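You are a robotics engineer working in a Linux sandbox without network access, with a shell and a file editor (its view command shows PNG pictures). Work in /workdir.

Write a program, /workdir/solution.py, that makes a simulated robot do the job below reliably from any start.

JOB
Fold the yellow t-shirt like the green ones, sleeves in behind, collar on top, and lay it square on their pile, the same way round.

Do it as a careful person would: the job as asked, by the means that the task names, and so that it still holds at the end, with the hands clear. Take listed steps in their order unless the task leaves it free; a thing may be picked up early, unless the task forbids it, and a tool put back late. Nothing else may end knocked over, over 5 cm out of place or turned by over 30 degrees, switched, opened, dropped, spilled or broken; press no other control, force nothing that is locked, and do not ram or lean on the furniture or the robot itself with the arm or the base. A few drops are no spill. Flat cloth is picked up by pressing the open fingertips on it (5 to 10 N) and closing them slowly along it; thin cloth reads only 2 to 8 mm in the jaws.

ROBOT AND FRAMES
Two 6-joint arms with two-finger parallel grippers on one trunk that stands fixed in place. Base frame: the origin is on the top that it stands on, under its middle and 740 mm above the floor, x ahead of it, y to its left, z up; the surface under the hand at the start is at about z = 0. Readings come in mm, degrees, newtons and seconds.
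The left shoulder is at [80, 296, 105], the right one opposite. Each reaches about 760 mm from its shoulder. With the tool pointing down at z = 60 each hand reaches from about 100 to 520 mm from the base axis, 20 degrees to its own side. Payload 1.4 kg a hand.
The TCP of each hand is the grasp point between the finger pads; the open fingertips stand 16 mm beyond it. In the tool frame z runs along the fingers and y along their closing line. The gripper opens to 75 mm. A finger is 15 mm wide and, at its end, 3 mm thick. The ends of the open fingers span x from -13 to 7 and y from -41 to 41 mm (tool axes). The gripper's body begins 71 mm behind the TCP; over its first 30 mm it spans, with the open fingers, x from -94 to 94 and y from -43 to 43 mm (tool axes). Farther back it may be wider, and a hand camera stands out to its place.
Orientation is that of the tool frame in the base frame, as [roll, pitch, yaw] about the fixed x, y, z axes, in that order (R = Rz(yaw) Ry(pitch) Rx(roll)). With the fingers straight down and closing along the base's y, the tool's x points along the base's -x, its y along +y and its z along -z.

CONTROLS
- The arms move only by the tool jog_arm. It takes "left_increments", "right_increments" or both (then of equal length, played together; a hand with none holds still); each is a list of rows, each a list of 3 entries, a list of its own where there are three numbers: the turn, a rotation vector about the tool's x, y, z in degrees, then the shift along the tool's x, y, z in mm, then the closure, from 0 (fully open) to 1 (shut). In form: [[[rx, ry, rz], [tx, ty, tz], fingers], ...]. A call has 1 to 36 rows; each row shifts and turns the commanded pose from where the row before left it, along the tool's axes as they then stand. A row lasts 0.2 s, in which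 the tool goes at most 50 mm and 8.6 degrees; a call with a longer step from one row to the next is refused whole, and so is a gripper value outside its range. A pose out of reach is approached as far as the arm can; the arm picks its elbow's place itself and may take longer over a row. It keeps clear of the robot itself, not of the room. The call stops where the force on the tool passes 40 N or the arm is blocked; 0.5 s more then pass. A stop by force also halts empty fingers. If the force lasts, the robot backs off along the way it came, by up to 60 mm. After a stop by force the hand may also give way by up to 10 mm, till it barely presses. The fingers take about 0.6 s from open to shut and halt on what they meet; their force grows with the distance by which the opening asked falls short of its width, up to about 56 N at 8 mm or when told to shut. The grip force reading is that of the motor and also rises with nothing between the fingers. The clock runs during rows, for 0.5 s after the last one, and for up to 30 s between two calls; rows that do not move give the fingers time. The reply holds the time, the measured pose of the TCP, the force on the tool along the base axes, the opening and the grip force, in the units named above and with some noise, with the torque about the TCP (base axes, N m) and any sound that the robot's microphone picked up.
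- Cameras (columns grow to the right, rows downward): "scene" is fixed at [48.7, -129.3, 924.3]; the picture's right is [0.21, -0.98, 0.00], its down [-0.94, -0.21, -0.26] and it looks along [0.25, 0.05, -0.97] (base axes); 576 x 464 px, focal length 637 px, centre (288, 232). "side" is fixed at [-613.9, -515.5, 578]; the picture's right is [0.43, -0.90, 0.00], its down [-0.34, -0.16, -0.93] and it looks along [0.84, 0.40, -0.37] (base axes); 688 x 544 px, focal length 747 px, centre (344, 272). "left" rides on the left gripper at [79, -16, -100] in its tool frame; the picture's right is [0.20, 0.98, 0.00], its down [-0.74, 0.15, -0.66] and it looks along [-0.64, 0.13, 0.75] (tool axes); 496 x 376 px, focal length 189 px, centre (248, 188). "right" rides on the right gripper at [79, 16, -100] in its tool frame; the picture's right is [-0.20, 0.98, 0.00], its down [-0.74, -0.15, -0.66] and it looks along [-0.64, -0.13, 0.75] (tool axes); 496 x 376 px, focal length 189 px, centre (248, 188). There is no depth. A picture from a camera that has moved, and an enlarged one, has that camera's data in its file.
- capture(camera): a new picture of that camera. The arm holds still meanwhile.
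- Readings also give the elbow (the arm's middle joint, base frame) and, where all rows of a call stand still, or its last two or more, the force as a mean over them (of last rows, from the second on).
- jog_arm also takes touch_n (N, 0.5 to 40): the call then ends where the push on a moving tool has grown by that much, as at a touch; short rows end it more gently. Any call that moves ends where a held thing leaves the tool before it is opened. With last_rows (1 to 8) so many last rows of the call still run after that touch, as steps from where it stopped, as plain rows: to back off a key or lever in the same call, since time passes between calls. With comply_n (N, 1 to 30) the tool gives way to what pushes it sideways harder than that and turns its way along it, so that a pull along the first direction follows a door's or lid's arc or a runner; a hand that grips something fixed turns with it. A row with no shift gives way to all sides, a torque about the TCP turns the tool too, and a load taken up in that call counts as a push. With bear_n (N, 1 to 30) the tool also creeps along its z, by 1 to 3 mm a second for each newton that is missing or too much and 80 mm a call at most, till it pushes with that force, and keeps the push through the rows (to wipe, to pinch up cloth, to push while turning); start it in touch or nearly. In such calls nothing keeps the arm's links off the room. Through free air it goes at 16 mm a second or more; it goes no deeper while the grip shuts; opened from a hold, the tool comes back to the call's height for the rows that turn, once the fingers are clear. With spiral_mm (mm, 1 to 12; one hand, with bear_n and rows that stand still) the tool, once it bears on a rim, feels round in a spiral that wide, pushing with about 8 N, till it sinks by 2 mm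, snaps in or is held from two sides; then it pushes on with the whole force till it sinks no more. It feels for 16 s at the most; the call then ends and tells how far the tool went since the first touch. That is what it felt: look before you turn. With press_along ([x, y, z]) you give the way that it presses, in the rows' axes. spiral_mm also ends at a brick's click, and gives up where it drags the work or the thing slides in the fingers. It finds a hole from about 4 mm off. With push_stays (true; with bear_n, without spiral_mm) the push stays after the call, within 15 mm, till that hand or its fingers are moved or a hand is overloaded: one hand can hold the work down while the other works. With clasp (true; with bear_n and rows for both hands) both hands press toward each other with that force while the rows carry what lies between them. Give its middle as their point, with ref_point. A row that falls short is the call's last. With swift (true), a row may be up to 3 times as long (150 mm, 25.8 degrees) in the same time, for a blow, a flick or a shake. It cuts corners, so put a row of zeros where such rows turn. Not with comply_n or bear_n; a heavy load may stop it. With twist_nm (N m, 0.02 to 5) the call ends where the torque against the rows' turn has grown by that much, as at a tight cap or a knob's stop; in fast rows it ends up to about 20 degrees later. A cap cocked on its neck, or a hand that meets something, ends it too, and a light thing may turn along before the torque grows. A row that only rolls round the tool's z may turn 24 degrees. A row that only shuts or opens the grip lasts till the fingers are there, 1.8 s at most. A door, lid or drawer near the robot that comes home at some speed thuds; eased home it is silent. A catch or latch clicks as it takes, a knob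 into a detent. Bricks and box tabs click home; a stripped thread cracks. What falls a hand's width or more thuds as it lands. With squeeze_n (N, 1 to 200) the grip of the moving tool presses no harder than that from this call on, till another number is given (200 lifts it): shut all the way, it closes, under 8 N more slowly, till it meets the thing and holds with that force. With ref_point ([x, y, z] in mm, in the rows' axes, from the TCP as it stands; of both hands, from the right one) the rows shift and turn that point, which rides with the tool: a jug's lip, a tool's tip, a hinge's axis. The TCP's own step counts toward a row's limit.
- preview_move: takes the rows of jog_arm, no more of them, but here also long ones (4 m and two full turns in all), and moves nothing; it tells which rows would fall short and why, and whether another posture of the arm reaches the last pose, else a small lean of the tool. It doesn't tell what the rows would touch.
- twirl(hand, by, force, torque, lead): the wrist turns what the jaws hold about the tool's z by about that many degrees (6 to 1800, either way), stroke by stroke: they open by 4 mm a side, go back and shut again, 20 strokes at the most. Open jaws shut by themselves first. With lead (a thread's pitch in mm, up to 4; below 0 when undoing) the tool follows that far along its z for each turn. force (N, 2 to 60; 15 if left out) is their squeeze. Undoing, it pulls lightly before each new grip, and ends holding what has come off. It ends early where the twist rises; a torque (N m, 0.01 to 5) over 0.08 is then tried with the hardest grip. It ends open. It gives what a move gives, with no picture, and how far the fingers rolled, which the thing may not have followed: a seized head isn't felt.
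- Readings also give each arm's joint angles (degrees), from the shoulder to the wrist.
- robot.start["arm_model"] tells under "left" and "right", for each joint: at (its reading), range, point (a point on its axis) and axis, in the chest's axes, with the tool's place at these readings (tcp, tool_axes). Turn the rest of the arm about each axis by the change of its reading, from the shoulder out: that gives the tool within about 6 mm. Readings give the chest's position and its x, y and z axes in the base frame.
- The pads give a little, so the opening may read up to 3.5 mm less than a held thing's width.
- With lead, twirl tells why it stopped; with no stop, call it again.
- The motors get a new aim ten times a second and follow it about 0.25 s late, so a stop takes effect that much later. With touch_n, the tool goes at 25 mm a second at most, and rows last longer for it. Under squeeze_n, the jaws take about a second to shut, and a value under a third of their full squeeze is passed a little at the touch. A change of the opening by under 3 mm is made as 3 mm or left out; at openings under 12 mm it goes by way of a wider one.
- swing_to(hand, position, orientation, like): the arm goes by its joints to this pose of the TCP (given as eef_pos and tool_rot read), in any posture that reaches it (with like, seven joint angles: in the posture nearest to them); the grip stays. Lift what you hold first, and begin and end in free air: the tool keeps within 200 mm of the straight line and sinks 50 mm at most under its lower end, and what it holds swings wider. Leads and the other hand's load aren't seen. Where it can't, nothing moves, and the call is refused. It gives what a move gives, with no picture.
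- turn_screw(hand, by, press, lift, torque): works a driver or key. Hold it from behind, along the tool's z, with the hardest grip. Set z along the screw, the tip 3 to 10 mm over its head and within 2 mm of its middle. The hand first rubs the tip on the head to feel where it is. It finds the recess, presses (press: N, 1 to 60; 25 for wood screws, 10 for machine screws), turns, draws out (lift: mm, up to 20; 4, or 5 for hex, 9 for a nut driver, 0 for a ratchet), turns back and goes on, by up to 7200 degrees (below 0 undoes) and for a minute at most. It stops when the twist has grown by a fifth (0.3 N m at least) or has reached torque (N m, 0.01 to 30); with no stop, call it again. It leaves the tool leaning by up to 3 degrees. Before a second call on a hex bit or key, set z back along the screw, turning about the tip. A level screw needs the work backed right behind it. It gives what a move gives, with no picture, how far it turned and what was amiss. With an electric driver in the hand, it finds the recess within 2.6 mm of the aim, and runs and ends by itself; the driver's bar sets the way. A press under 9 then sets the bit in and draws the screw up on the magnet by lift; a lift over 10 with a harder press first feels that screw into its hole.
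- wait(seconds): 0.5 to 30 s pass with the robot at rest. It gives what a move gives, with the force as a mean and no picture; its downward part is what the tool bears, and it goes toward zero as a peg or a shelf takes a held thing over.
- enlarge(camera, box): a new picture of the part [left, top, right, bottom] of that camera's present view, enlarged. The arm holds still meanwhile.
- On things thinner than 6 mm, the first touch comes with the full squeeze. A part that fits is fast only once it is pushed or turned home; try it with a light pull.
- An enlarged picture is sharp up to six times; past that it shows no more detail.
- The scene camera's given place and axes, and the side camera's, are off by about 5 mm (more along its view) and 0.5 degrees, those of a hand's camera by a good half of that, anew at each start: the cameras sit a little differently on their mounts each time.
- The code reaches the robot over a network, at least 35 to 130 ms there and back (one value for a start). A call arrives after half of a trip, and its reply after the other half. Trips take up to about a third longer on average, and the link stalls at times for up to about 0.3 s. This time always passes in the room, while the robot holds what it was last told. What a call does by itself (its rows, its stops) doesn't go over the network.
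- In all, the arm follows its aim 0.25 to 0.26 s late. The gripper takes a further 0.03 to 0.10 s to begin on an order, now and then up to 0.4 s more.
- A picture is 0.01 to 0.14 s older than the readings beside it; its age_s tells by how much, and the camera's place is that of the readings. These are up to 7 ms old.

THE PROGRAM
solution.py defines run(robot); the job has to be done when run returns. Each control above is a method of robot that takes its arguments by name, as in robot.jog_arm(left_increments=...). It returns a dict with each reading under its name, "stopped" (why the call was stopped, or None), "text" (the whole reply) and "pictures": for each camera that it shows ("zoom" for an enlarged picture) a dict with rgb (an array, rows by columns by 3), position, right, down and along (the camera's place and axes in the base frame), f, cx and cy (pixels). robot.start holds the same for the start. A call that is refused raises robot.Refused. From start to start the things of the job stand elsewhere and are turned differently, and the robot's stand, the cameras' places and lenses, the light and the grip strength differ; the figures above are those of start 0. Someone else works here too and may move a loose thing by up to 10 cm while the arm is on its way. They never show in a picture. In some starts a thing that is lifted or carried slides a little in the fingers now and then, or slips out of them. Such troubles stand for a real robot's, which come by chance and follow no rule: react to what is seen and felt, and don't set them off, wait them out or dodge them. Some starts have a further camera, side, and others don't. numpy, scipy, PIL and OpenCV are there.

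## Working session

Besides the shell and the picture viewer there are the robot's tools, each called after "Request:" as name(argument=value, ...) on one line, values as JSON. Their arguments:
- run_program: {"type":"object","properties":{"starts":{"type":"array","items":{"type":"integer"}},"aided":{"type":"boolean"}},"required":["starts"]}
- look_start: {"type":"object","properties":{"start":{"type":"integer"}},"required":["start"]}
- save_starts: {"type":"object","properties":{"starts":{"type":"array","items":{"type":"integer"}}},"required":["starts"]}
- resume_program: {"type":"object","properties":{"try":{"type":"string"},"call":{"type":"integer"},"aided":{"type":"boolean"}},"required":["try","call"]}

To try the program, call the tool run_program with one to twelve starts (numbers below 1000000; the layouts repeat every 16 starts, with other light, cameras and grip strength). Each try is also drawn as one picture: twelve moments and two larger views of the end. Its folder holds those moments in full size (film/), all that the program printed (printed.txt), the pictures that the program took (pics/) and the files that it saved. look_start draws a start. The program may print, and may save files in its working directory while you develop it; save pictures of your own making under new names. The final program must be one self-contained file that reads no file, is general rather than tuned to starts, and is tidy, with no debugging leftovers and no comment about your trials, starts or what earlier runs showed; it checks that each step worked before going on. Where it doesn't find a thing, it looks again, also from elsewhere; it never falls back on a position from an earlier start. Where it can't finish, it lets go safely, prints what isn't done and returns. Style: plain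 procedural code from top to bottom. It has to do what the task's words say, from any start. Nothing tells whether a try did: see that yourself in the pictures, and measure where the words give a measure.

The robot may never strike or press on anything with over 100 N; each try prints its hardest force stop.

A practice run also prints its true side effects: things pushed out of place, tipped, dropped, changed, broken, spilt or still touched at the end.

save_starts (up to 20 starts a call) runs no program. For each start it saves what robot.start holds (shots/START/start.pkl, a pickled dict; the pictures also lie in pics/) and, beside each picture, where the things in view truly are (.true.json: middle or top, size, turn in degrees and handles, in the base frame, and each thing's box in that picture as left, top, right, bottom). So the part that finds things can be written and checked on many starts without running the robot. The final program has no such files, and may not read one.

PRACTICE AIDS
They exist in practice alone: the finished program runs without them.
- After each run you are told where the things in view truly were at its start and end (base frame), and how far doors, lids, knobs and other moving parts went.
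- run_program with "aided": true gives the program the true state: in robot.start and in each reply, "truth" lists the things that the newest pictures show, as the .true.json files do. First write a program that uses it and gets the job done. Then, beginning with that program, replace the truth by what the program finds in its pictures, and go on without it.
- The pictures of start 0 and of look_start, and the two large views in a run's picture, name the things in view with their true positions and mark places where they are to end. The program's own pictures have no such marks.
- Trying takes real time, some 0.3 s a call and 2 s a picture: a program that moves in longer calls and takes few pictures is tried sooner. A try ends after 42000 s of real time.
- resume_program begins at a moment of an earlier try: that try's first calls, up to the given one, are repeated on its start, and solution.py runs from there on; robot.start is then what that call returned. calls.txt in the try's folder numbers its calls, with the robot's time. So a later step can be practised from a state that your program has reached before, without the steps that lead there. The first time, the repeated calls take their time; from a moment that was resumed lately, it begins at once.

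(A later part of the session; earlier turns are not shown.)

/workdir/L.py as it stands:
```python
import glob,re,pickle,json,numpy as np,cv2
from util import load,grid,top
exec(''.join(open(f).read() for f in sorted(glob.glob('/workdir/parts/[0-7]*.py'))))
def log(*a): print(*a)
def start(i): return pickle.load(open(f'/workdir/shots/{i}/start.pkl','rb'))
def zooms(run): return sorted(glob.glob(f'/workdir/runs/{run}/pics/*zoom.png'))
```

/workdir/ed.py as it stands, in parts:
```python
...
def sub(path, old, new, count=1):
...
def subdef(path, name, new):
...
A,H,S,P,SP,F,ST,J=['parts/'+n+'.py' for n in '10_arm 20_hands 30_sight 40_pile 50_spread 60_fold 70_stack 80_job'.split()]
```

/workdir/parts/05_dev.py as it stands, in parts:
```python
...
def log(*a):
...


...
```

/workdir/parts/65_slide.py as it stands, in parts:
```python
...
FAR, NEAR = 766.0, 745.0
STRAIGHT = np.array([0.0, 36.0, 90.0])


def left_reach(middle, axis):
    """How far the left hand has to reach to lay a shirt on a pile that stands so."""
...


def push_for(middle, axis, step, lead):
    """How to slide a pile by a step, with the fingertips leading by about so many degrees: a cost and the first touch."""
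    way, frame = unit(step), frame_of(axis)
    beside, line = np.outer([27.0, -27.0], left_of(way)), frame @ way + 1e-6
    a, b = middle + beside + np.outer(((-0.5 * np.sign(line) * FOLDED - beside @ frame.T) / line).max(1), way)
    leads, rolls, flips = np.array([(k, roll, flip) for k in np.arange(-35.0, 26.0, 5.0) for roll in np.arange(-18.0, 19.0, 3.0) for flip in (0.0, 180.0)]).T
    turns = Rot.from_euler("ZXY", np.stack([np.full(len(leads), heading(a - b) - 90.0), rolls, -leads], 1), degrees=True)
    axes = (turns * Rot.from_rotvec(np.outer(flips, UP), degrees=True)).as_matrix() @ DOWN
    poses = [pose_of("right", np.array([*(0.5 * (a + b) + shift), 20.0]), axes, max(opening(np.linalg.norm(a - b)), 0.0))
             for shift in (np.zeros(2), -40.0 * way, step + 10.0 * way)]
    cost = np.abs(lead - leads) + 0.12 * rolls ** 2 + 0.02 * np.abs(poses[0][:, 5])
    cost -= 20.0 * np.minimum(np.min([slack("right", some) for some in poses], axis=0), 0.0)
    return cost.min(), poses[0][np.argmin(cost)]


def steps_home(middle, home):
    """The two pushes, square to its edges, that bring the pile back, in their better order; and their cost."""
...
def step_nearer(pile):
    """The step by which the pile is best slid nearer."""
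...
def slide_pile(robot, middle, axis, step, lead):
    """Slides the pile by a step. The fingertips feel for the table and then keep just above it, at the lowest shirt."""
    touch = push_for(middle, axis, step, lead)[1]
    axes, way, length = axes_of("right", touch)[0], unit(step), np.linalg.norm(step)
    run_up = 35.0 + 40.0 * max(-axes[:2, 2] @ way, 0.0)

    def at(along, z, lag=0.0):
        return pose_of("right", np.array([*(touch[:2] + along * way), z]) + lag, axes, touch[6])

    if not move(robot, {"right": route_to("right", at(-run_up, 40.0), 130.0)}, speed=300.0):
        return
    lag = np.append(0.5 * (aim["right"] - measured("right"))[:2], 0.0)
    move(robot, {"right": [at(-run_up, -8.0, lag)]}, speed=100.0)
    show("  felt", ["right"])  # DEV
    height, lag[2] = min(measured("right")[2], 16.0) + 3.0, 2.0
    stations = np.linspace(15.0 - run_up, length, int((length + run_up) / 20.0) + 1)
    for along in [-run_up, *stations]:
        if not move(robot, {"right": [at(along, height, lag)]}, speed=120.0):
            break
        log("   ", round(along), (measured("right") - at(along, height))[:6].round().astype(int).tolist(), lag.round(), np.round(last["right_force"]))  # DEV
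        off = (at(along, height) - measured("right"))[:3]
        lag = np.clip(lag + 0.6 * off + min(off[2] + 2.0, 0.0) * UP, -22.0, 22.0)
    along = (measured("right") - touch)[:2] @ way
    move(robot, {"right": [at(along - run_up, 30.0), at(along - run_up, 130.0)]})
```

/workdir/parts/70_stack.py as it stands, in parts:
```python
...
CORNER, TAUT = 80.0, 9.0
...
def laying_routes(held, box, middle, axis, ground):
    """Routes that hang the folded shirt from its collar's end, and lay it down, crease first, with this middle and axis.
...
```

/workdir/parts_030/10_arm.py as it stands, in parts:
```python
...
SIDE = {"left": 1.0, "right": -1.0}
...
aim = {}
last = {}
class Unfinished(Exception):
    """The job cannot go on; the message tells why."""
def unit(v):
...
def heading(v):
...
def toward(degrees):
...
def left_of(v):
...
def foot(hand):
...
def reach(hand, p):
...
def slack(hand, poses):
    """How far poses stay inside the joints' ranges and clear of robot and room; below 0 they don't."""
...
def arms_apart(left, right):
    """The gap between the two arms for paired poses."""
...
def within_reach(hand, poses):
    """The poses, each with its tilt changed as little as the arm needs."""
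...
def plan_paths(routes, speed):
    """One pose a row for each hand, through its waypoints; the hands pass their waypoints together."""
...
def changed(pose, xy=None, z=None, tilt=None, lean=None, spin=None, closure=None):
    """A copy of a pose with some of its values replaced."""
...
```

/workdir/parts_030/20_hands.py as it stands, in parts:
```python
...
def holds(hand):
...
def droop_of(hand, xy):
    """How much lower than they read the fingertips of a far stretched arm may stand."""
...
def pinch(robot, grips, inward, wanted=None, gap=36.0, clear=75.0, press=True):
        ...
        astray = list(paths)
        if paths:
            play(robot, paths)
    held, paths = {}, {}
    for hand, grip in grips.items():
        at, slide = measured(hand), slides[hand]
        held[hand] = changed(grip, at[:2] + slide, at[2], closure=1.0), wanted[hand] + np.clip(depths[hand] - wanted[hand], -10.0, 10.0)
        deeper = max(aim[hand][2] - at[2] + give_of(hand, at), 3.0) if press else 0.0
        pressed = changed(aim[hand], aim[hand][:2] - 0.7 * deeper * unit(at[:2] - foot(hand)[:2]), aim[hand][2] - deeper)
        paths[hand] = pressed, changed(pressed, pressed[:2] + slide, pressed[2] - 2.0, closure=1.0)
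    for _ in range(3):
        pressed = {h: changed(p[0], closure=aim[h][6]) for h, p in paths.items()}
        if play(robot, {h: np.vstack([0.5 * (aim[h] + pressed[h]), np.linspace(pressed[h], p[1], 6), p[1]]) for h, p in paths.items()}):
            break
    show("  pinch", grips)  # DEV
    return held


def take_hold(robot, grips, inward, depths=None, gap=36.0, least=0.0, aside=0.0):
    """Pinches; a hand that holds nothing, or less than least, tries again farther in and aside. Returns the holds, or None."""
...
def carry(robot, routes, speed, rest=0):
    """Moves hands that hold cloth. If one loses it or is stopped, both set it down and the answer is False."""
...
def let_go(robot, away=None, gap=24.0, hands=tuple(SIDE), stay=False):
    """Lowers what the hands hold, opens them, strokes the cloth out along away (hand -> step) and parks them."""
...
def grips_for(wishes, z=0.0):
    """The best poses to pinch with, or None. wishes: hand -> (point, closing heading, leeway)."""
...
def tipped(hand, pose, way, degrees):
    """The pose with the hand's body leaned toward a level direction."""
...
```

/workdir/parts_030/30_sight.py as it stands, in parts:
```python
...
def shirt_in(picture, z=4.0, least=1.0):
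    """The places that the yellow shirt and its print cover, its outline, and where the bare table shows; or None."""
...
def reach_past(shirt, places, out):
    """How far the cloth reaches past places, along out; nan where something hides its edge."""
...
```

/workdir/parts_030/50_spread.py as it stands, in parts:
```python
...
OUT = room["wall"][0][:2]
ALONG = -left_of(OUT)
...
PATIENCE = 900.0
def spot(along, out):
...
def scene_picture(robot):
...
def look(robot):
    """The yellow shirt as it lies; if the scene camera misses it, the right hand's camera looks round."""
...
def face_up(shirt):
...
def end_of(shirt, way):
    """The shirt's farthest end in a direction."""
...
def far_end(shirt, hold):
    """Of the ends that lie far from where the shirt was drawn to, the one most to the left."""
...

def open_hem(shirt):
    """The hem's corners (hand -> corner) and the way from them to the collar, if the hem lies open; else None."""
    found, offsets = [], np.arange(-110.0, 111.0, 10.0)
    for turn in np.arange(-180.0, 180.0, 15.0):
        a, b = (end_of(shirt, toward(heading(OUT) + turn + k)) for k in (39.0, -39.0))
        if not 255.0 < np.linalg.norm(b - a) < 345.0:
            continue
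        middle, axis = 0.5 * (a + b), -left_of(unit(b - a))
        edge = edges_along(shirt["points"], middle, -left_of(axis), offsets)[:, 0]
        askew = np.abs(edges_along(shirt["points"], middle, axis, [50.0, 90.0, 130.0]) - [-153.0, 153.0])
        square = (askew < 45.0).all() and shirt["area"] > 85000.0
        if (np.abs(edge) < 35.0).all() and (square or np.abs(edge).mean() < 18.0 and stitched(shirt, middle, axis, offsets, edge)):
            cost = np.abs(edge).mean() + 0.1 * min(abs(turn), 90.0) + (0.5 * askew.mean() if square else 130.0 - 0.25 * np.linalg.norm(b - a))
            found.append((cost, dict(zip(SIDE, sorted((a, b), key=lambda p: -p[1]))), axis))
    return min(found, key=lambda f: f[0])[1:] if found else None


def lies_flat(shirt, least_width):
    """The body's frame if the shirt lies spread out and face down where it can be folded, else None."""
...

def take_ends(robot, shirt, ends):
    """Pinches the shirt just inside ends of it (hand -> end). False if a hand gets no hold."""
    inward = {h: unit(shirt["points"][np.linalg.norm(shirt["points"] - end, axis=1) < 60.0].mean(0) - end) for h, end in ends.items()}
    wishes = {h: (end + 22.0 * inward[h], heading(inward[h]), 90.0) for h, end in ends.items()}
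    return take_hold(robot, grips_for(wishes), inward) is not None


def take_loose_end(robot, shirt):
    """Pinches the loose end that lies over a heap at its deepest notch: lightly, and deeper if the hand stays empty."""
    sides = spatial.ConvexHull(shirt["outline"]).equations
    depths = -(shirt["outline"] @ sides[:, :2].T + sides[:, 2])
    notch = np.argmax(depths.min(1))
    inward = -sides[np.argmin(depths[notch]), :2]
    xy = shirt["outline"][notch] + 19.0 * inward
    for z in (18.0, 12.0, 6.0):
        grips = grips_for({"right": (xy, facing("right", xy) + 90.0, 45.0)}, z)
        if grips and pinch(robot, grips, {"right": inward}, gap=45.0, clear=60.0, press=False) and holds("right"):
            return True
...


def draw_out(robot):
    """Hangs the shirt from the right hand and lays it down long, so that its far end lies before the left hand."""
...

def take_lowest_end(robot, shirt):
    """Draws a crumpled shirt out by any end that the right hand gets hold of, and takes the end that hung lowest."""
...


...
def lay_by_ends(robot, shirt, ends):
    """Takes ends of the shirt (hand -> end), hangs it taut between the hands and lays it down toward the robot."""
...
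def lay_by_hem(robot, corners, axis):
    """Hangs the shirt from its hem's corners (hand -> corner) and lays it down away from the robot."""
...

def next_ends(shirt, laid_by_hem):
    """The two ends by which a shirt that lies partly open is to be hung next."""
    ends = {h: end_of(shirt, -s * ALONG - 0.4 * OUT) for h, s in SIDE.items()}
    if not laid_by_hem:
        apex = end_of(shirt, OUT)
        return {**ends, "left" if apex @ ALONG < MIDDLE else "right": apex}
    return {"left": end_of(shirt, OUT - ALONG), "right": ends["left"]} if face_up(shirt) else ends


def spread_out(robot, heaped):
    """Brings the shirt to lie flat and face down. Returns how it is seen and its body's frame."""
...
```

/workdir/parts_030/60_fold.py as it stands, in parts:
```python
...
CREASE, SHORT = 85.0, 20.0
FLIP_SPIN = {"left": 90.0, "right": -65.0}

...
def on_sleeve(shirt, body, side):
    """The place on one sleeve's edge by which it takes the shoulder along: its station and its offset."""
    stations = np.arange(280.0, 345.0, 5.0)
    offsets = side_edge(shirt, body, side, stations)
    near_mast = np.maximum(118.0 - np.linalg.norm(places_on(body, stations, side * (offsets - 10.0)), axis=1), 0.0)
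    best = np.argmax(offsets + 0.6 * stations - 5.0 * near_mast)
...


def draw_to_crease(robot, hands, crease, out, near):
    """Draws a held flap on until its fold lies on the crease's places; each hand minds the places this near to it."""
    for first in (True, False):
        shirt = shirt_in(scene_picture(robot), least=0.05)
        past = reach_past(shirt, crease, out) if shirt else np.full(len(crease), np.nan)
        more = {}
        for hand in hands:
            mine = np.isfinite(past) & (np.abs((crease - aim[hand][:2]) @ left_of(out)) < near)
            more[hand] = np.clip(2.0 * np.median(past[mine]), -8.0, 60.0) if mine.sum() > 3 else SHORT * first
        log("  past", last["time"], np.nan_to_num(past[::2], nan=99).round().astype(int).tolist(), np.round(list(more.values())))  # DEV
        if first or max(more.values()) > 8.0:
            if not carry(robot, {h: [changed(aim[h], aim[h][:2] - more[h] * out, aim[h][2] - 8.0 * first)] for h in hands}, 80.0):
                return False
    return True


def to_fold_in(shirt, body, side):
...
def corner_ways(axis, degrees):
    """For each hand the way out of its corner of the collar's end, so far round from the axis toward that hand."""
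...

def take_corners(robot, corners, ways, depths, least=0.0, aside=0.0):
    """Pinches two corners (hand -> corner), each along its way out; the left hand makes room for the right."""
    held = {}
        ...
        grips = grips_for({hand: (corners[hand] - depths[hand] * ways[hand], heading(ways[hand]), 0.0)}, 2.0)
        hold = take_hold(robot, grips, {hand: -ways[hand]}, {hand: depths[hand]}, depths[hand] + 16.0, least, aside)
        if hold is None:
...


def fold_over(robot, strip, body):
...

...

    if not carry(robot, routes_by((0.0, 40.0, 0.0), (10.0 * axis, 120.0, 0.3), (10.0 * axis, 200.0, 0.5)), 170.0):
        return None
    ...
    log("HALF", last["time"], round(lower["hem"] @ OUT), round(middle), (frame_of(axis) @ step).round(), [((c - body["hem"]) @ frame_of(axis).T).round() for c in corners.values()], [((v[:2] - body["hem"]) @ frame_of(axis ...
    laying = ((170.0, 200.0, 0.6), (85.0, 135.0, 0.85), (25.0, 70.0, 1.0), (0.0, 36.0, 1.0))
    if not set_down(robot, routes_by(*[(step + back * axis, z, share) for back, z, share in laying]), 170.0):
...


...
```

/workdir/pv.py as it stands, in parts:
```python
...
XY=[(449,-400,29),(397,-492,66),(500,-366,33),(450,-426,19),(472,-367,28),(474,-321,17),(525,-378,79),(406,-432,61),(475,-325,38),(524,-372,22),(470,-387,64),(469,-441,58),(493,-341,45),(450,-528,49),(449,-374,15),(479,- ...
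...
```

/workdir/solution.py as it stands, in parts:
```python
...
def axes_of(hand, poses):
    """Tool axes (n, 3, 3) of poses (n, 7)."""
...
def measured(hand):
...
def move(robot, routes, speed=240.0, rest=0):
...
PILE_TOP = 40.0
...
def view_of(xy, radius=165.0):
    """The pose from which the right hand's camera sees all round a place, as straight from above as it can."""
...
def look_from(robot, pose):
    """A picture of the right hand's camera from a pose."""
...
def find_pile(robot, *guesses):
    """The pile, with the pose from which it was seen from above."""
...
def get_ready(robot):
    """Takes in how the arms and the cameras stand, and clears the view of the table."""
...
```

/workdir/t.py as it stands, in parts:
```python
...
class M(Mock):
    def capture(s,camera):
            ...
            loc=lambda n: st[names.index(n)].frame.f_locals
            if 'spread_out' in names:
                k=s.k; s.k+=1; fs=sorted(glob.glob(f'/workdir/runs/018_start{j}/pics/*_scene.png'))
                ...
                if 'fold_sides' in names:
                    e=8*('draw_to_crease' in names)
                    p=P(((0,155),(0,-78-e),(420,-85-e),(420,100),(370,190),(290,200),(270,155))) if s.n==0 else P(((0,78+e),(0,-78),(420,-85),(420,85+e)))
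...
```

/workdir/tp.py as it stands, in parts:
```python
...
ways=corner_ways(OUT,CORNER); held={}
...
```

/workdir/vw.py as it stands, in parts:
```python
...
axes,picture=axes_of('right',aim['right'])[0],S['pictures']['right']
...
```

View /workdir/v/a.png

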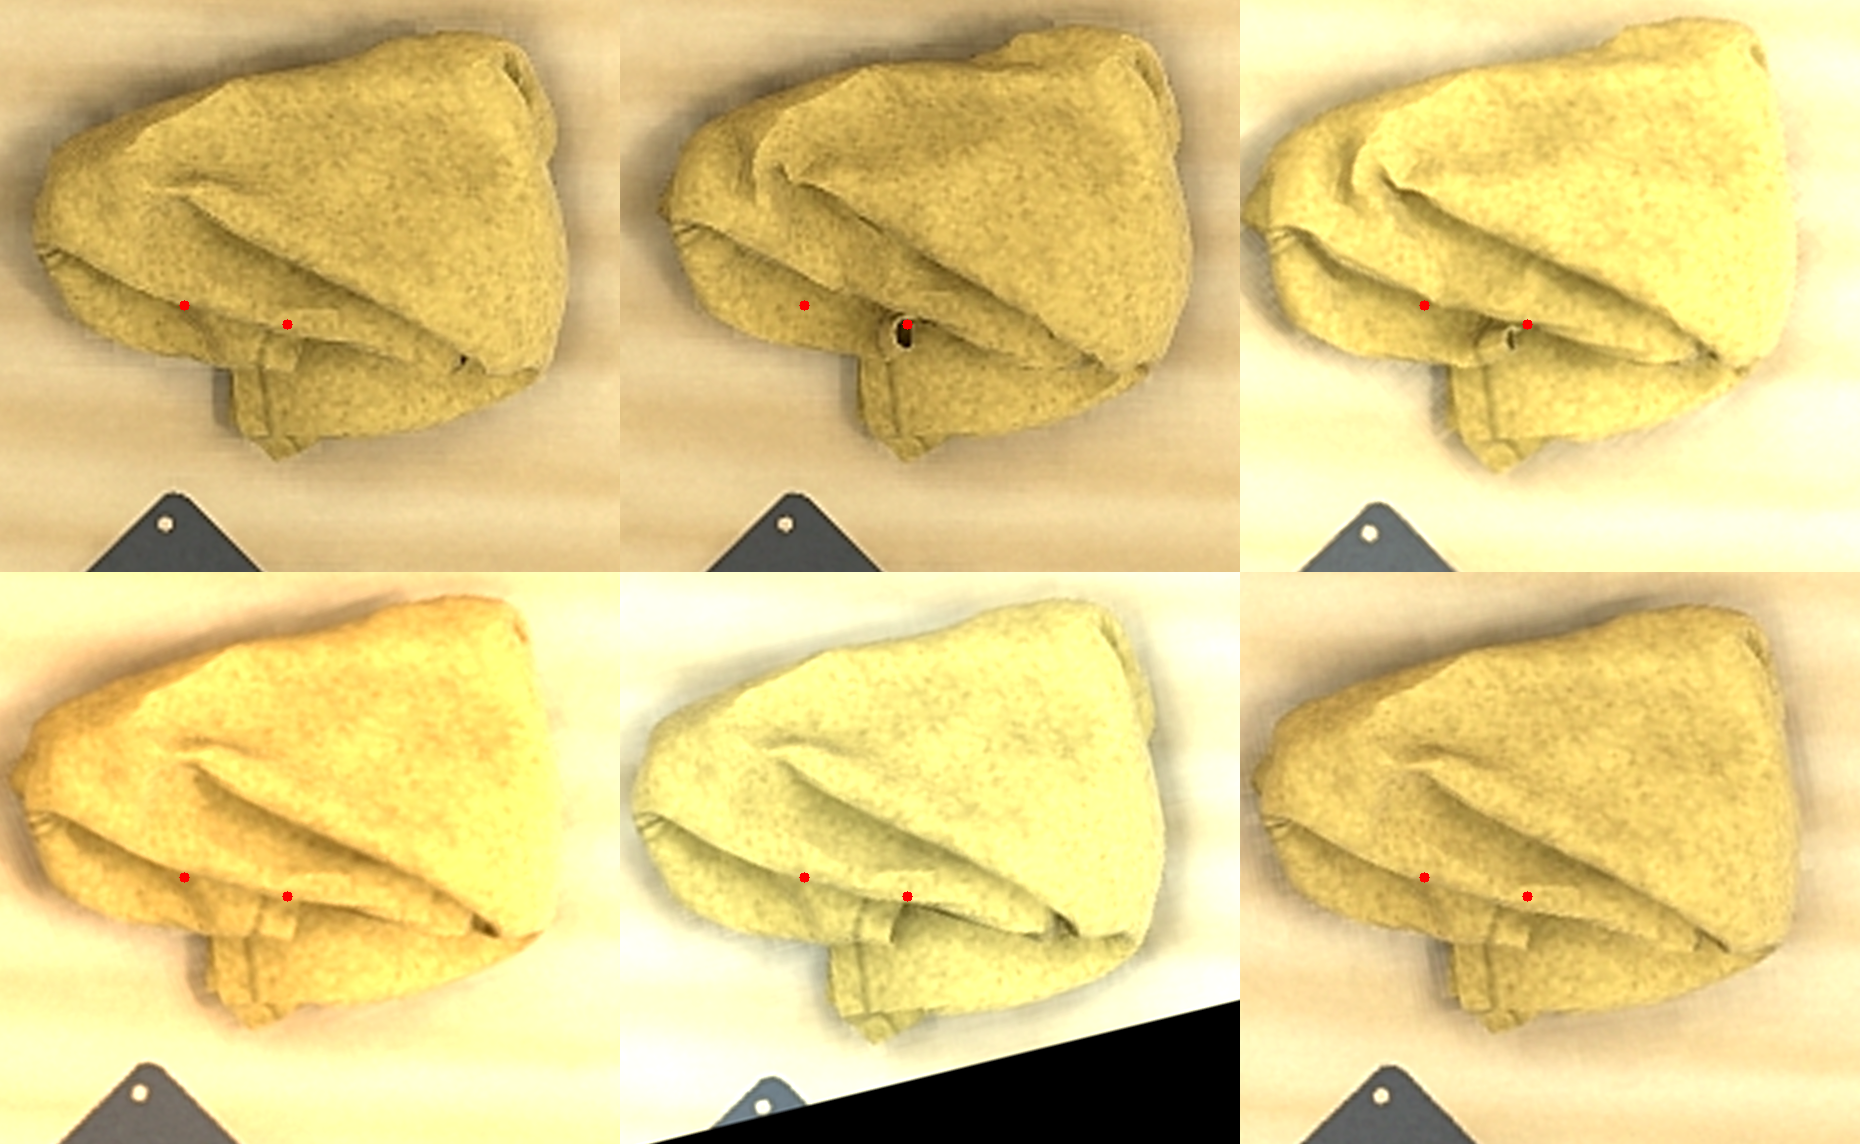

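```bash
cd /workdir && rm -rf parts_033 && cp -r parts parts_033 && cat ed.py && python - <<'E'
from ed import *
sub(H,'''        pressed = changed(aim[hand], aim[hand][:2] - 0.7 * deeper * unit(at[:2] - foot(hand)[:2]), aim[hand][2] - deeper)
        paths[hand] = pressed, changed(pressed, pressed[:2] + slide, pressed[2] - 2.0, closure=1.0)
''','''        back = unit(foot(hand)[:2] - at[:2])
        pressed = changed(aim[hand], aim[hand][:2] + 0.7 * deeper * back, aim[hand][2] - deeper)
        paths[hand] = pressed, changed(pressed, pressed[:2] + slide + 0.6 * droop_of(hand, at) * back, pressed[2] - 2.0, closure=1.0)
''')
subdef(SP,'take_ends','''def take_ends(robot, shirt, ends):
    """Pinches the shirt just inside ends of it (hand -> end). False if a hand gets no hold.

    A hand that has caught several layers takes only the upper one instead, farther in."""
    inward = {h: unit(shirt["points"][np.linalg.norm(shirt["points"] - end, axis=1) < 60.0].mean(0) - end) for h, end in ends.items()}
    grips = grips_for({h: (end + 22.0 * inward[h], heading(inward[h]), 90.0) for h, end in ends.items()})
    if take_hold(robot, grips, inward) is None:
        return False
    thick = {h: changed(g, g[:2] + 18.0 * inward[h]) for h, g in grips.items() if last[h + "_finger_gap"] > 3.3}
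    if thick:
        log("  THICK", list(thick))  # DEV
        let_go(robot, gap=36.0, hands=list(thick), stay=True)
    return not thick or take_hold(robot, thick, inward, gap=28.0) is not None
''')
sub(SP,'''    xy = shirt["outline"][notch] + 19.0 * inward
    for z in (18.0, 12.0, 6.0):
''','''    for depth, z in ((18.0, 18.0), (12.0, 12.0), (12.0, 6.0)):
        xy = shirt["outline"][notch] + depth * inward
''')
subdef(SP,'take_lowest_end','''def lay_by_diagonal(robot, shirt):
    """Draws a crumpled shirt out by one end after another, each time by the one that hung lowest, until it lies
    at its full length. Then it is hung between these two ends and laid down."""
    ends = [end_of(shirt, toward(heading(ALONG) + turn)) for turn in (0.0, 60.0, -60.0, 120.0, 180.0)]
    for draws_left in (2, 1, 0):
        if not holds("right"):
            if not any(take_ends(robot, shirt, {"right": end}) for end in ends) or not draw_out(robot):
                return
            shirt = look(robot)
        lengths = np.linalg.norm(shirt["outline"] - aim["right"][:2], axis=1)
        ends = [shirt["outline"][np.argmax(lengths)]]
        log("  drawn", last["time"], round(lengths.max()))  # DEV
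        if lengths.max() > 432.0 or not draws_left:
            return lay_by_ends(robot, shirt, {"left": ends[0]})
        let_go(robot, hands=["right"], stay=True)
''')
subdef(SP,'next_ends','''def next_ends(shirt, laid_by_hem):
    """The two ends by which a shirt that lies partly open is to be hung next."""
    ends = {h: end_of(shirt, -s * ALONG - 0.4 * OUT) for h, s in SIDE.items()}
    if laid_by_hem:
        return {"left": end_of(shirt, OUT - ALONG), "right": ends["left"]} if face_up(shirt) else ends
    apex = end_of(shirt, OUT)
    near, far = sorted(ends.values(), key=lambda end: np.linalg.norm(end - apex))
    return by_hands(apex, near if np.linalg.norm(near - apex) > 245.0 else far)
''')
sub(SP,'''def open_hem(shirt):''','''def by_hands(a, b):
    """Two places, each with the hand that is to take it."""
    return dict(zip(SIDE, sorted((a, b), key=lambda place: -place[1])))


def open_hem(shirt):''')
sub(SP,'dict(zip(SIDE, sorted((a, b), key=lambda p: -p[1])))','by_hands(a, b)')
subdef(SP,'spread_out','''def spread_out(robot):
    """Brings the shirt to lie flat and face down. Returns how it is seen and its body's frame."""
    lays = []
    while last["time"] < PATIENCE:
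        shirt = look(robot)
        body = lies_flat(shirt, 298.0 if lays.count("hem") < 2 else 285.0)
        log("LOOK", last["time"], "area", round(shirt["area"] / 1e3), "print", len(shirt["print"]), lays)  # DEV
        if body:
            return shirt, body
        hem, laid_by_hem = None if holds("right") else open_hem(shirt), lays[-1:] == ["hem"]
        if hem and lays[-2:] != ["hem", "hem"] and not (laid_by_hem and face_up(shirt)):
            lays.append("hem")
            lay_by_hem(robot, *hem)
        elif 0 < lays.count("ends") < (6 if shirt["area"] > 90000.0 else 3) and shirt["area"] > 58000.0:
            lays.append("ends")
            lay_by_ends(robot, shirt, next_ends(shirt, laid_by_hem))
        elif shirt["area"] < 34000.0 and len(lays) < 2 and not face_up(shirt) and not holds("right") and take_loose_end(robot, shirt):
            lays.append("ends")
            if draw_out(robot):
                shirt = look(robot)
                lay_by_ends(robot, shirt, {"left": far_end(shirt, aim["right"][:2])})
        else:
            lays = ["drawn", "ends"]
            lay_by_diagonal(robot, shirt)
        let_go(robot)
    raise Unfinished("the t-shirt would not spread out flat")
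''')
sub(F,'FLIP_SPIN = {"left": 90.0, "right": -65.0}','FLIP_SPIN = {"left": 70.0, "right": -65.0}')
sub(F,'np.arange(280.0, 345.0, 5.0)','np.arange(275.0, 345.0, 5.0)')
sub(F,'118.0 - np.linalg','140.0 - np.linalg')
subdef(F,'draw_to_crease','''def draw_to_crease(robot, hands, crease, out, near):
    """Draws a held flap on until its fold lies on the crease's places; each hand minds the places this near to it."""
    for first in (True, False, False):
        shirt = shirt_in(scene_picture(robot), least=0.05)
        past = reach_past(shirt, crease, out) if shirt else np.full(len(crease), np.nan)
        more = {}
        for hand in hands:
            mine = np.isfinite(past) & (np.abs((crease - aim[hand][:2]) @ left_of(out)) < near)
            more[hand] = np.clip(2.0 * np.median(past[mine]), -8.0, 36.0) if mine.sum() > 3 else SHORT * first
        log("  past", last["time"], np.nan_to_num(past[::2], nan=99).round().astype(int).tolist(), np.round(list(more.values())))  # DEV
        if not first and max(more.values()) < 8.0:
            break
        if not carry(robot, {h: [changed(aim[h], aim[h][:2] - more[h] * out, aim[h][2] - 8.0 * first)] for h in hands}, 80.0, rest=1):
            return False
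    return True
''')
sub(F,'''def take_corners(robot, corners, ways, depths, least=0.0, aside=0.0):
    """Pinches two corners (hand -> corner), each along its way out; the left hand makes room for the right."""''','''def take_corners(robot, corners, ways, depths, lean=0.0, least=0.0, aside=0.0):
    """Pinches two corners (hand -> corner), each along its way out; the left hand makes room for the right.

    With the hands leaned outward, their outer fingers scoop up the lowest layer too."""''')
sub(F,'''        hold = take_hold(robot, grips, {hand: -ways[hand]}''','''        grips = grips and {hand: within_reach(hand, tipped(hand, grips[hand], ways[hand], lean))[0]}
        hold = take_hold(robot, grips, {hand: -ways[hand]}''')
sub(F,'(10.0 * axis, 120.0, 0.3), (10.0 * axis, 200.0, 0.5)','(10.0 * axis, 120.0, 0.25), (10.0 * axis, 200.0, 0.45)')
sub(F,'((170.0, 200.0, 0.6), (85.0, 135.0, 0.85)','((170.0, 200.0, 0.55), (85.0, 135.0, 0.8)')
E
cat t.py; cat mock.py | head -80; cat tp.py
```

```text
import re
def sub(path, old, new, count=1):
    s=open(path).read(); assert old in s, (path, old[:60]); open(path,'w').write(s.replace(old,new,count))
def subdef(path, name, new):
    s=open(path).read(); m=re.search(r'^def '+name+r'\(.*?(?=^def |^[A-Z_]+ = |^# ---|\Z)', s, re.S|re.M); assert m, name
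    tail='\n\n' if m.end()<len(s) else ''
    open(path,'w').write(s[:m.start()]+(new.strip('\n')+'\n'+tail if new else '')+s[m.end():])
A,H,S,P,SP,F,ST,J=['parts/'+n+'.py' for n in '10_arm 20_hands 30_sight 40_pile 50_spread 60_fold 70_stack 80_job'.split()]
from mock import *
import sys,time
PILE+= [[493,-341,-45],[450,-528,-41],[449,-374,-75],[479,-364,-40]]
def S(run,k): return load(sorted(glob.glob(f'/workdir/runs/{run}/pics/*zoom.png'))[k])
def poly_pic(m,pts):
    from util import proj
    p=dict(m.start['pictures']['scene']); p={k:(np.array(v) if k in('position','right','down','along') else v) for k,v in p.items()}
    q0=m.g['remounted'](p,m.g['room']['scene error']); im=np.full(p['rgb'].shape,(215,180,130),np.uint8); cv2.fillPoly(im,[proj(q0,[[*q,0] for q in pts]).astype(np.int32)],(200,170,70)); p['rgb']=im; return p
def green_pic(m,p,i,yellow=False):
    from util import proj
    p={k:(np.array(v) if k in('position','right','down','along') else v) for k,v in p.items()}
    H=m.g['HALF_TOP']; o=np.vstack([H,(H*[1,-1])[::-1]]); d=m.g['toward'](PILE[i][2]+90); F=np.array([d,[-d[1],d[0]]]); im=np.full(p['rgb'].shape,(215,180,130),np.uint8)
    for q,c in ((o,(200,170,70) if yellow else (120,160,120)),(np.array([[-30,-30],[-30,30],[-70,30],[-70,-30]]),(50,70,120))):
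        cv2.fillPoly(im,[proj(p,np.c_[q@F+PILE[i][:2],np.full(len(q),40)]).astype(np.int32)],c)
    p['rgb']=im; return p
class M(Mock):
    def capture(s,camera):
        r=dict(s.r); g=s.g
        if camera=='scene':
            import inspect; st=inspect.stack(); names=[f.function for f in st]; j=[16,17,18,19,21,22,24,26][s.i%8]
            loc=lambda n: st[names.index(n)].frame.f_locals
            if 'spread_out' in names:
                k=s.k; s.k+=1; fs=sorted(glob.glob(f'/workdir/runs/018_start{j}/pics/*_scene.png'))
                p=g['remounted'](load(fs[min(k,3)+1]),g['scene_error'](load(fs[0]))-g['room']['scene error']); s.flat=p; s.n=0
            elif 'fold_up' in names:
                b=loc('fold_up')['body']; P=lambda l: poly_pic(s,[b['hem']+b['axis']*v+g['left_of'](b['axis'])*u for v,u in l])
                if 'fold_sides' in names:
                    e=8*('draw_to_crease' in names)
                    p=P(((0,155),(0,-78-e),(420,-85-e),(420,100),(370,190),(290,200),(270,155))) if s.n==0 else P(((0,78+e),(0,-78),(420,-85),(420,85+e)))
                    s.n+=not e
                elif 'fold_over' in names: p=P(((108,84),(108,-84),(400,-88),(400,88)))
                else: p=P(((112,88),(95,57),(110,30),(110,-30),(95,-57),(112,-88),(315,-88),(315,88)))
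            else: p=s.start['pictures']['scene']
        elif camera=='right' and s.r['right_eef_pos'][2]>100: p=green_pic(s,hand_pic(s,camera),s.i,'laid' in open('log.txt').read())
        else: p=hand_pic(s,camera)
        r['pictures']={camera:p}; return r
    def enlarge(s,camera,box): return dict(s.r)
def go(i):
    os.makedirs(f'/tmp/m{i}',exist_ok=True); os.chdir(f'/tmp/m{i}'); open('log.txt','w').close()
    g={}; exec(compile(open('/workdir/solution.py').read(),'solution.py','exec'),g); m=M(i); m.g=g; m.i=i; m.k=0; t=time.time(); g['run'](m); print('==',i,'T',m.r['time'],'cpu',round(time.time()-t,1)); return open('log.txt').read()
if __name__=='__main__':
    for i in sys.argv[2:]:
        print('\n'.join(l[:250] for l in go(int(i)).split('\n') if any(k in l for k in sys.argv[1].split(','))))
from util import load
import glob, pickle, sys, os, numpy as np
from scipy.spatial.transform import Rotation as Rot
PILE=[[449,-400,-61],[397,-492,-24],[500,-366,-57],[450,-426,-71],[472,-367,-62],[474,-321,-73],[525,-378,-11],[406,-432,-29],[475,-325,-52],[524,-372,-68],[470,-387,-26],[469,-441,-32]]
class Mock:
    class Refused(Exception): pass
    def __init__(s,i,truths=(),pics=()):
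        s.pics=[load(p) if isinstance(p,str) else p for p in pics]
        s.start=pickle.load(open(f'/workdir/shots/{i}/start.pkl','rb')); s.start['truth']=[dict(name='green',centre=PILE[i][:2]+[31],yaw=PILE[i][2])]; s.r=dict(s.start); s.truths=list(truths)
        s.P={h:[np.array(s.r[h+'_eef_pos']),Rot.from_euler('xyz',s.r[h+'_tool_rot'],degrees=True)] for h in ('left','right')}
    def jog_arm(s,swift=False,**k):
        n=0
        for h in s.P:
            for t,sh,c in k.get(h+'_increments',[]):
                assert np.linalg.norm(t)<=(25.8 if swift else 8.6) and np.linalg.norm(sh)<=(150 if swift else 50),(t,sh)
                s.P[h][0]=s.P[h][0]+s.P[h][1].apply(sh); s.P[h][1]=s.P[h][1]*Rot.from_rotvec(t,degrees=True)
                s.r[h+'_finger_gap']=max(3,75*(1-c))
            n=max(n,len(k.get(h+'_increments',[])))
            s.r[h+'_eef_pos']=list(s.P[h][0]+[0,0,max(0,3-(s.P[h][0]+s.P[h][1].apply([-3,0,16]))[2])]); s.r[h+'_tool_rot']=list(s.P[h][1].as_euler('xyz',degrees=True))
        assert 0<n<=36
        s.r['time']=round(s.r['time']+0.2*n+0.6,1); return dict(s.r)
    def preview_move(s,**k): return {}
    def wait(s,seconds): return dict(s.r)
    def swing_to(s,hand,position,orientation):
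        s.P[hand]=[np.array(position),Rot.from_euler('xyz',orientation,degrees=True)]; s.r[hand+'_eef_pos']=list(position); s.r[hand+'_tool_rot']=list(orientation); return dict(s.r)
    def capture(s,camera):
        r=dict(s.r)
        if camera in s.P: r['pictures']={camera:hand_pic(s,camera)}
        if s.truths and camera=='scene':
            T=s.truths.pop(0); r['truth']=[dict(name='yellow',own_corners=T[:4],neck=T[4],lies_open=0,top_z=0)]
        return r
    def enlarge(s,camera,box):
        r=dict(s.r)
        if camera=='side': return r
        r['pictures']={'zoom':(s.pics.pop(0) if len(s.pics)>1 else s.pics[0]) if s.pics else s.start['pictures'][camera]}; return r
def test(i,truths,pics=(),path='/workdir/solution.py'):
    os.makedirs('/tmp/m',exist_ok=True); os.chdir('/tmp/m'); open('log.txt','w').close()
    g={}; exec(open(path).read(),g); m=Mock(i,truths,pics); g['run'](m); print('T',m.r['time']); return open('log.txt').read()

def hand_pic(s,h):
    p=dict(s.start['pictures'][h]); R0=Rot.from_euler('xyz',s.start[h+'_tool_rot'],degrees=True); R=s.P[h][1]*R0.inv()
    p['position']=s.P[h][0]+R.apply(np.array(p['position'])-s.start[h+'_eef_pos'])
    for k in ('right','down','along'): p[k]=R.apply(p[k])
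    p['rgb']=np.full_like(p['rgb'],120); return p
def Z(run,k=-1): return sorted(glob.glob(f'/workdir/runs/{run}/pics/*zoom.png'))[k]

import cv2
N=np.array([.7,.714]);TT=np.array([.714,-.7])
def syn(poly):
    from util import proj
    p=dict(position=np.array([300.,0,900]),right=np.array([0,-1.,0]),down=np.array([-1.,0,0]),along=np.array([0,0,-1.]),f=500,cx=350,cy=350)
    im=np.full((700,700,3),(215,180,130),np.uint8); cv2.fillPoly(im,[proj(p,[[*(t*TT+n*N),0] for t,n in poly]).astype(np.int32)],(200,170,70)); p['rgb']=im; return p
def rect(t0,t1,n0,n1): return syn([(t0,n0),(t1,n0),(t1,n1),(t0,n1)])
from L import *
from pv import XY
import sys,time
class R:
    class Refused(Exception): pass
    def preview_move(s,**k): return {}
box={'middle':spot(213,240),'axis':OUT,'size':np.array([216.,182])}
ways=corner_ways(OUT,CORNER); held={}
for h,s in SIDE.items():
    c=spot(213-s*88,322); g=grips_for({h:(c-30*ways[h],heading(ways[h]),0.0)},4.0)[h]; held[h]=changed(g,closure=1.0); aim[h]=held[h]
aim['left']=changed(aim['left'],z=22.,tilt=50.)
print({h:v.round() for h,v in held.items()}, arms_apart(aim['left'],aim['right']), arms_apart(held['left'],aim['right']))
for k in map(int,sys.argv[1:]):
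    x,y,hd=XY[k]; t=time.time(); print(k,end=' ')
    r=nearest_laying(R(),held,box,{'middle':np.array([x,y],float),'axis':toward(hd)})
    p=plan_paths(r,200.); print('   path slack',[slack(h,p[h]).min().round(1) for h in SIDE],'arms',arms_apart(p['left'],p['right']).min().round(),len(p['left']),'cpu',round(time.time()-t,1))
```

```bash
cd /workdir && python - <<'E'
from ed import *
SL='parts/65_slide.py'
sub(SL,'''np.arange(-35.0, 26.0, 5.0)''','''np.arange(-30.0, 26.0, 5.0)''')
sub(SL,'''    cost = np.abs(lead - leads) + 0.12 * rolls ** 2 + 0.02 * np.abs(poses[0][:, 5])
''','''    cost = np.abs(lead - leads) + 0.5 * np.minimum(leads + 15.0, 0.0) ** 2 + 0.12 * rolls ** 2 + 0.02 * np.abs(poses[0][:, 5])
''')
sub(SL,'''(np.zeros(2), -40.0 * way, step + 10.0 * way)''','''(-20.0 * way, -50.0 * way, step)''')
sub(SL,'''    axes, way, length = axes_of("right", touch)[0], unit(step), np.linalg.norm(step)
    run_up = 35.0 + 40.0 * max(-axes[:2, 2] @ way, 0.0)
''','''    axes, way = axes_of("right", touch)[0], unit(step)
    front = 9.0 + PILE_TOP * max(FINGER_WEDGE + axes[:2, 2] @ way / axes[2, 2], 0.0)
    run_up, length = front + 28.0, np.linalg.norm(step) - front
''')
sub(SL,'''STRAIGHT = np.array([0.0, 36.0, 90.0])
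''','''STRAIGHT = np.array([0.0, 36.0, 90.0])
FINGER_WEDGE = 0.35
''')
sub(SL,'''    move(robot, {"right": [at(-run_up, -8.0, lag)]}, speed=100.0)
''','''    move(robot, {"right": [at(-run_up, -8.0, lag)]}, speed=50.0)
''')
sub(SL,'''    along = (measured("right") - touch)[:2] @ way
    move(robot, {"right": [at(along - run_up, 30.0), at(along - run_up, 130.0)]})''','''    along = (measured("right") - touch)[:2] @ way
    log("  slid", round(along + front), "of", round(length + front), "front", round(front), "lead", round(-np.degrees(np.arctan(axes[:2, 2] @ way / axes[2, 2]))), measured("right")[:3].round())  # DEV
    move(robot, {"right": [at(along - 25.0, 30.0), at(along - 25.0, 130.0)]})
    return middle + max(along + front, 0.0) * way''')
sub(SL,'''speed=300.0):
        return
''','''speed=300.0):
        return middle
''')
sub(SL,'''    """Slides the pile by a step. The fingertips feel for the table and then keep just above it, at the lowest shirt."""''','''    """Slides the pile by a step and returns where that has put its middle.

    The fingertips feel for the table and then keep just above it, at the lowest shirt."""''')
E
python tq.py
cat > x_push.py <<'E'


def run(robot):
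    get_ready(robot)
    home = find_pile(robot)
    step = step_nearer(home)
    log("STEP", step.round())
    middle = slide_pile(robot, home["middle"], home["axis"], step, 5.0)
    middle = find_pile(robot, middle)["middle"]
    for step in steps_home(middle, home)[1]:
        log("STEP", step.round())
        middle = slide_pile(robot, middle, home["axis"], step, 20.0)
        look_from(robot, view_of(middle))
    let_go(robot)
E
cat parts/*.py x_push.py > solution.py
```

```text
1 895 [ 364. -335.]  | 160@36 c38 [426,-630] lead -15 dz 11 | 94@-90 c1 [261,-290] lead 15 dz -0 | 129@-180 c21 [504,-251] lead -0 dz -6
3 780 [ 437. -388.]  | 40@90 c31 [487,-533] lead -15 dz 8 | 40@-90 c1 [400,-281] lead 15 dz 0
6 860 [ 474. -269.]  | 120@36 c187 [585,-506] lead -31 dz 17 | 97@-180 c30 [500,-138] lead -10 dz -6 | 71@-90 c0 [345,-343] lead 15 dz 0
7 830 [ 395. -343.]  | 90@36 c17 [423,-572] lead -10 dz 3 | 73@180 c12 [460,-225] lead 5 dz -3 | 53@-90 c6 [261,-352] lead 10 dz -3
9 777 [ 509. -335.]  | 40@90 c77 [566,-477] lead -21 dz 17 | 40@-90 c2 [467,-230] lead 15 dz -0
10 815 [ 456. -308.]  | 80@36 c31 [495,-526] lead -15 dz 8 | 65@-180 c32 [515,-188] lead -15 dz -3 | 47@-90 c0 [326,-317] lead 15 dz -0
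11 852 [ 461. -321.]  | 120@36 c38 [479,-582] lead -15 dz 11 | 97@-180 c35 [532,-208] lead -15 dz -6 | 71@-90 c0 [313,-344] lead 15 dz 0
13 909 [ 467. -339.]  | 190@36 c66 [438,-669] lead -21 dz 14 | 154@-180 c51 [554,-238] lead -15 dz -11 | 112@-90 c0 [280,-381] lead 15 dz 0
15 767 [ 456. -345.]  | 30@90 c98 [566,-437] lead -25 dz 11 | 30@-90 c1 [369,-272] lead 15 dz -0
```

```bash
cd /workdir && python - <<'E'
from ed import *
SL='parts/65_slide.py'
sub(SL,'0.5 * np.minimum(leads + 15.0, 0.0) ** 2 + 0.12 * rolls ** 2','0.15 * np.minimum(leads + 15.0, 0.0) ** 2 + 0.25 * rolls ** 2')
sub(SL,'np.arange(-30.0, 26.0, 5.0)','np.arange(-35.0, 26.0, 5.0)')
E
python tq.py
cat > tp.py <<'E'
from L import *
from pv import XY
import sys,time
box={'middle':spot(213,240),'axis':OUT,'size':np.array([216.,186])}
ways=corner_ways(OUT,CORNER); held={}
for h,s in SIDE.items():
    c=spot(213-s*93,300); g=grips_for({h:(c-42*ways[h],heading(ways[h]),0.0)},4.0)[h]; g=within_reach(h,tipped(h,g,ways[h],18.))[0]; held[h]=changed(g,closure=1.0); aim[h]=held[h]
aim['left']=changed(aim['left'],z=22.,tilt=50.)
print({h:v.round().tolist() for h,v in held.items()}, arms_apart(aim['left'],aim['right']), slack('right',held['right']))
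for a in sys.argv[1:]:
    k=int(a.rstrip('n')); x,y,hd=XY[k]; p={'middle':np.array([x,y],float),'axis':toward(hd)}
    if a.endswith('n'): p['middle']=p['middle']+step_nearer(p)
    r=laying_routes(held,box,p['middle'],p['axis'],PILE_TOP); q=plan_paths(r,200.)
    print(a,p['middle'].round(),round(left_reach(p['middle'],p['axis'])),[slack(h,np.array(r[h][1:])).round().astype(int).tolist() for h in SIDE],'path',[slack(h,q[h]).min().round(1) for h in SIDE],'arms',arms_apart(q['left'],q['right']).min().round(),len(q['left']),[round(reach('left',v)) for v in r['left'][5:]])
E
python tp.py 0 2 4 5 8 12 14 3 9 15 1n 6n 7n 10n 11n 13n | sed 's/np.float64//g;s/, /,/g'
```

```text
1 895 [ 364. -335.]  | 160@36 c38 [426,-630] lead -20 dz 6 | 94@-90 c1 [261,-290] lead 15 dz -0 | 129@-180 c23 [504,-251] lead -5 dz -3
3 780 [ 437. -388.]  | 40@90 c32 [487,-533] lead -20 dz 3 | 40@-90 c1 [400,-281] lead 15 dz 0
6 860 [ 474. -269.]  | 120@36 c137 [585,-506] lead -36 dz 11 | 97@-180 c33 [500,-138] lead -15 dz -3 | 71@-90 c0 [345,-343] lead 15 dz 0
7 830 [ 395. -343.]  | 90@36 c18 [423,-572] lead -10 dz 3 | 73@180 c13 [460,-225] lead 5 dz -3 | 53@-90 c8 [261,-352] lead 10 dz -3
9 777 [ 509. -335.]  | 40@90 c82 [566,-477] lead -25 dz 11 | 40@-90 c2 [467,-230] lead 15 dz -0
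10 815 [ 380. -343.]  | 100@90 c69 [572,-437] lead -30 dz 0 | 100@-90 c1 [279,-294] lead 15 dz 0
11 852 [ 342. -362.]  | 150@90 c100 [565,-501] lead -35 dz 0 | 150@-90 c1 [246,-302] lead 15 dz 0
13 909 [ 292. -390.]  | 210@90 c136 [535,-602] lead -36 dz 11 | 210@-90 c1 [206,-316] lead 15 dz 0
15 767 [ 456. -345.]  | 30@90 c69 [566,-437] lead -30 dz 0 | 30@-90 c1 [369,-272] lead 15 dz -0
{'left': [320.0,96.0,4.0,17.0,-5.0,-74.0,1.0],'right': [394.0,24.0,4.0,13.0,19.0,-9.0,1.0]} [71.87972931] [15.68578512]
0 [ 449. -400.] 746 [[11,23,36,59,6,6,9,7,5],[34,4,3,3,2,2,1,7,12]] path [(4.9),(0.7)] arms 77.0 35 [748,747,741,741,742]
2 [ 500. -366.] 743 [[11,23,36,65,11,11,14,11,8],[34,4,3,2,4,2,2,16,11]] path [(8.1),(1.0)] arms 77.0 34 [745,744,738,738,740]
4 [ 472. -367.] 731 [[11,23,36,64,9,7,18,6,2],[34,4,3,1,5,2,3,3,16]] path [(1.6),(0.8)] arms 77.0 33 [724,724,722,726,729]
5 [ 474. -321.] 714 [[11,23,36,59,46,58,49,12,11],[34,4,3,1,2,3,1,5,17]] path [(10.1),(0.8)] arms 77.0 32 [663,663,678,696,707]
8 [ 475. -325.] 705 [[11,23,36,59,7,5,37,38,39],[34,4,3,1,2,2,3,4,17]] path [(5.6),(0.8)] arms 77.0 33 [707,706,694,688,687]
12 [ 493. -341.] 742 [[11,23,36,54,2,4,15,13,29],[34,4,3,4,5,2,3,8,4]] path [(3.1),(0.5)] arms 77.0 34 [744,743,722,710,705]
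14 [ 449. -374.] 743 [[11,23,36,64,2,20,25,2,3],[34,4,3,3,2,3,2,8,11]] path [(2.7),(0.3)] arms 77.0 33 [697,698,711,727,736]
3 [ 450. -426.] 780 [[11,23,36,64,2,15,3,4,3],[34,4,3,4,4,1,1,5,5]] path [(3.3),(0.5)] arms 77.0 35 [753,753,759,769,775]
9 [ 524. -372.] 777 [[11,23,36,69,5,3,3,4,1],[34,4,3,3,6,2,4,15,2]] path [(1.0),(0.7)] arms 75.0 34 [740,740,750,764,772]
15 [ 479. -364.] 767 [[11,23,36,49,5,3,3,18,28],[34,4,3,3,5,2,1,3,1]] path [(4.6),(1.0)] arms 72.0 36 [770,769,740,720,712]
1n [ 364. -335.] 735 [[11,23,36,34,35,24,37,33,15],[34,4,3,2,6,5,3,3,4]] path [(10.1),(0.7)] arms -37.0 72 [738,736,685,643,624]
6n [ 474. -269.] 740 [[11,23,36,34,5,2,32,27,6],[34,4,3,1,5,6,1,1,6]] path [(4.1),(0.3)] arms 37.0 35 [743,741,687,644,624]
7n [ 395. -343.] 741 [[11,23,36,38,3,6,44,31,16],[34,4,3,4,4,1,2,1,5]] path [(3.5),(0.4)] arms 33.0 35 [744,742,697,661,645]
10n [ 380. -343.] 743 [[11,23,36,38,6,37,33,27,13],[34,4,3,3,4,2,3,8,2]] path [(10.1),(0.0)] arms 35.0 36 [746,744,695,656,638]
11n [ 342. -362.] 738 [[11,23,36,38,29,25,28,32,16],[34,4,3,2,5,3,1,1,17]] path [(10.1),(0.5)] arms -37.0 72 [741,739,693,656,639]
13n [ 292. -390.] 738 [[11,23,36,33,37,18,23,19,22],[34,4,3,1,23,20,6,2,5]] path [(10.1),(0.4)] arms -38.0 69 [741,739,697,664,649]
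```

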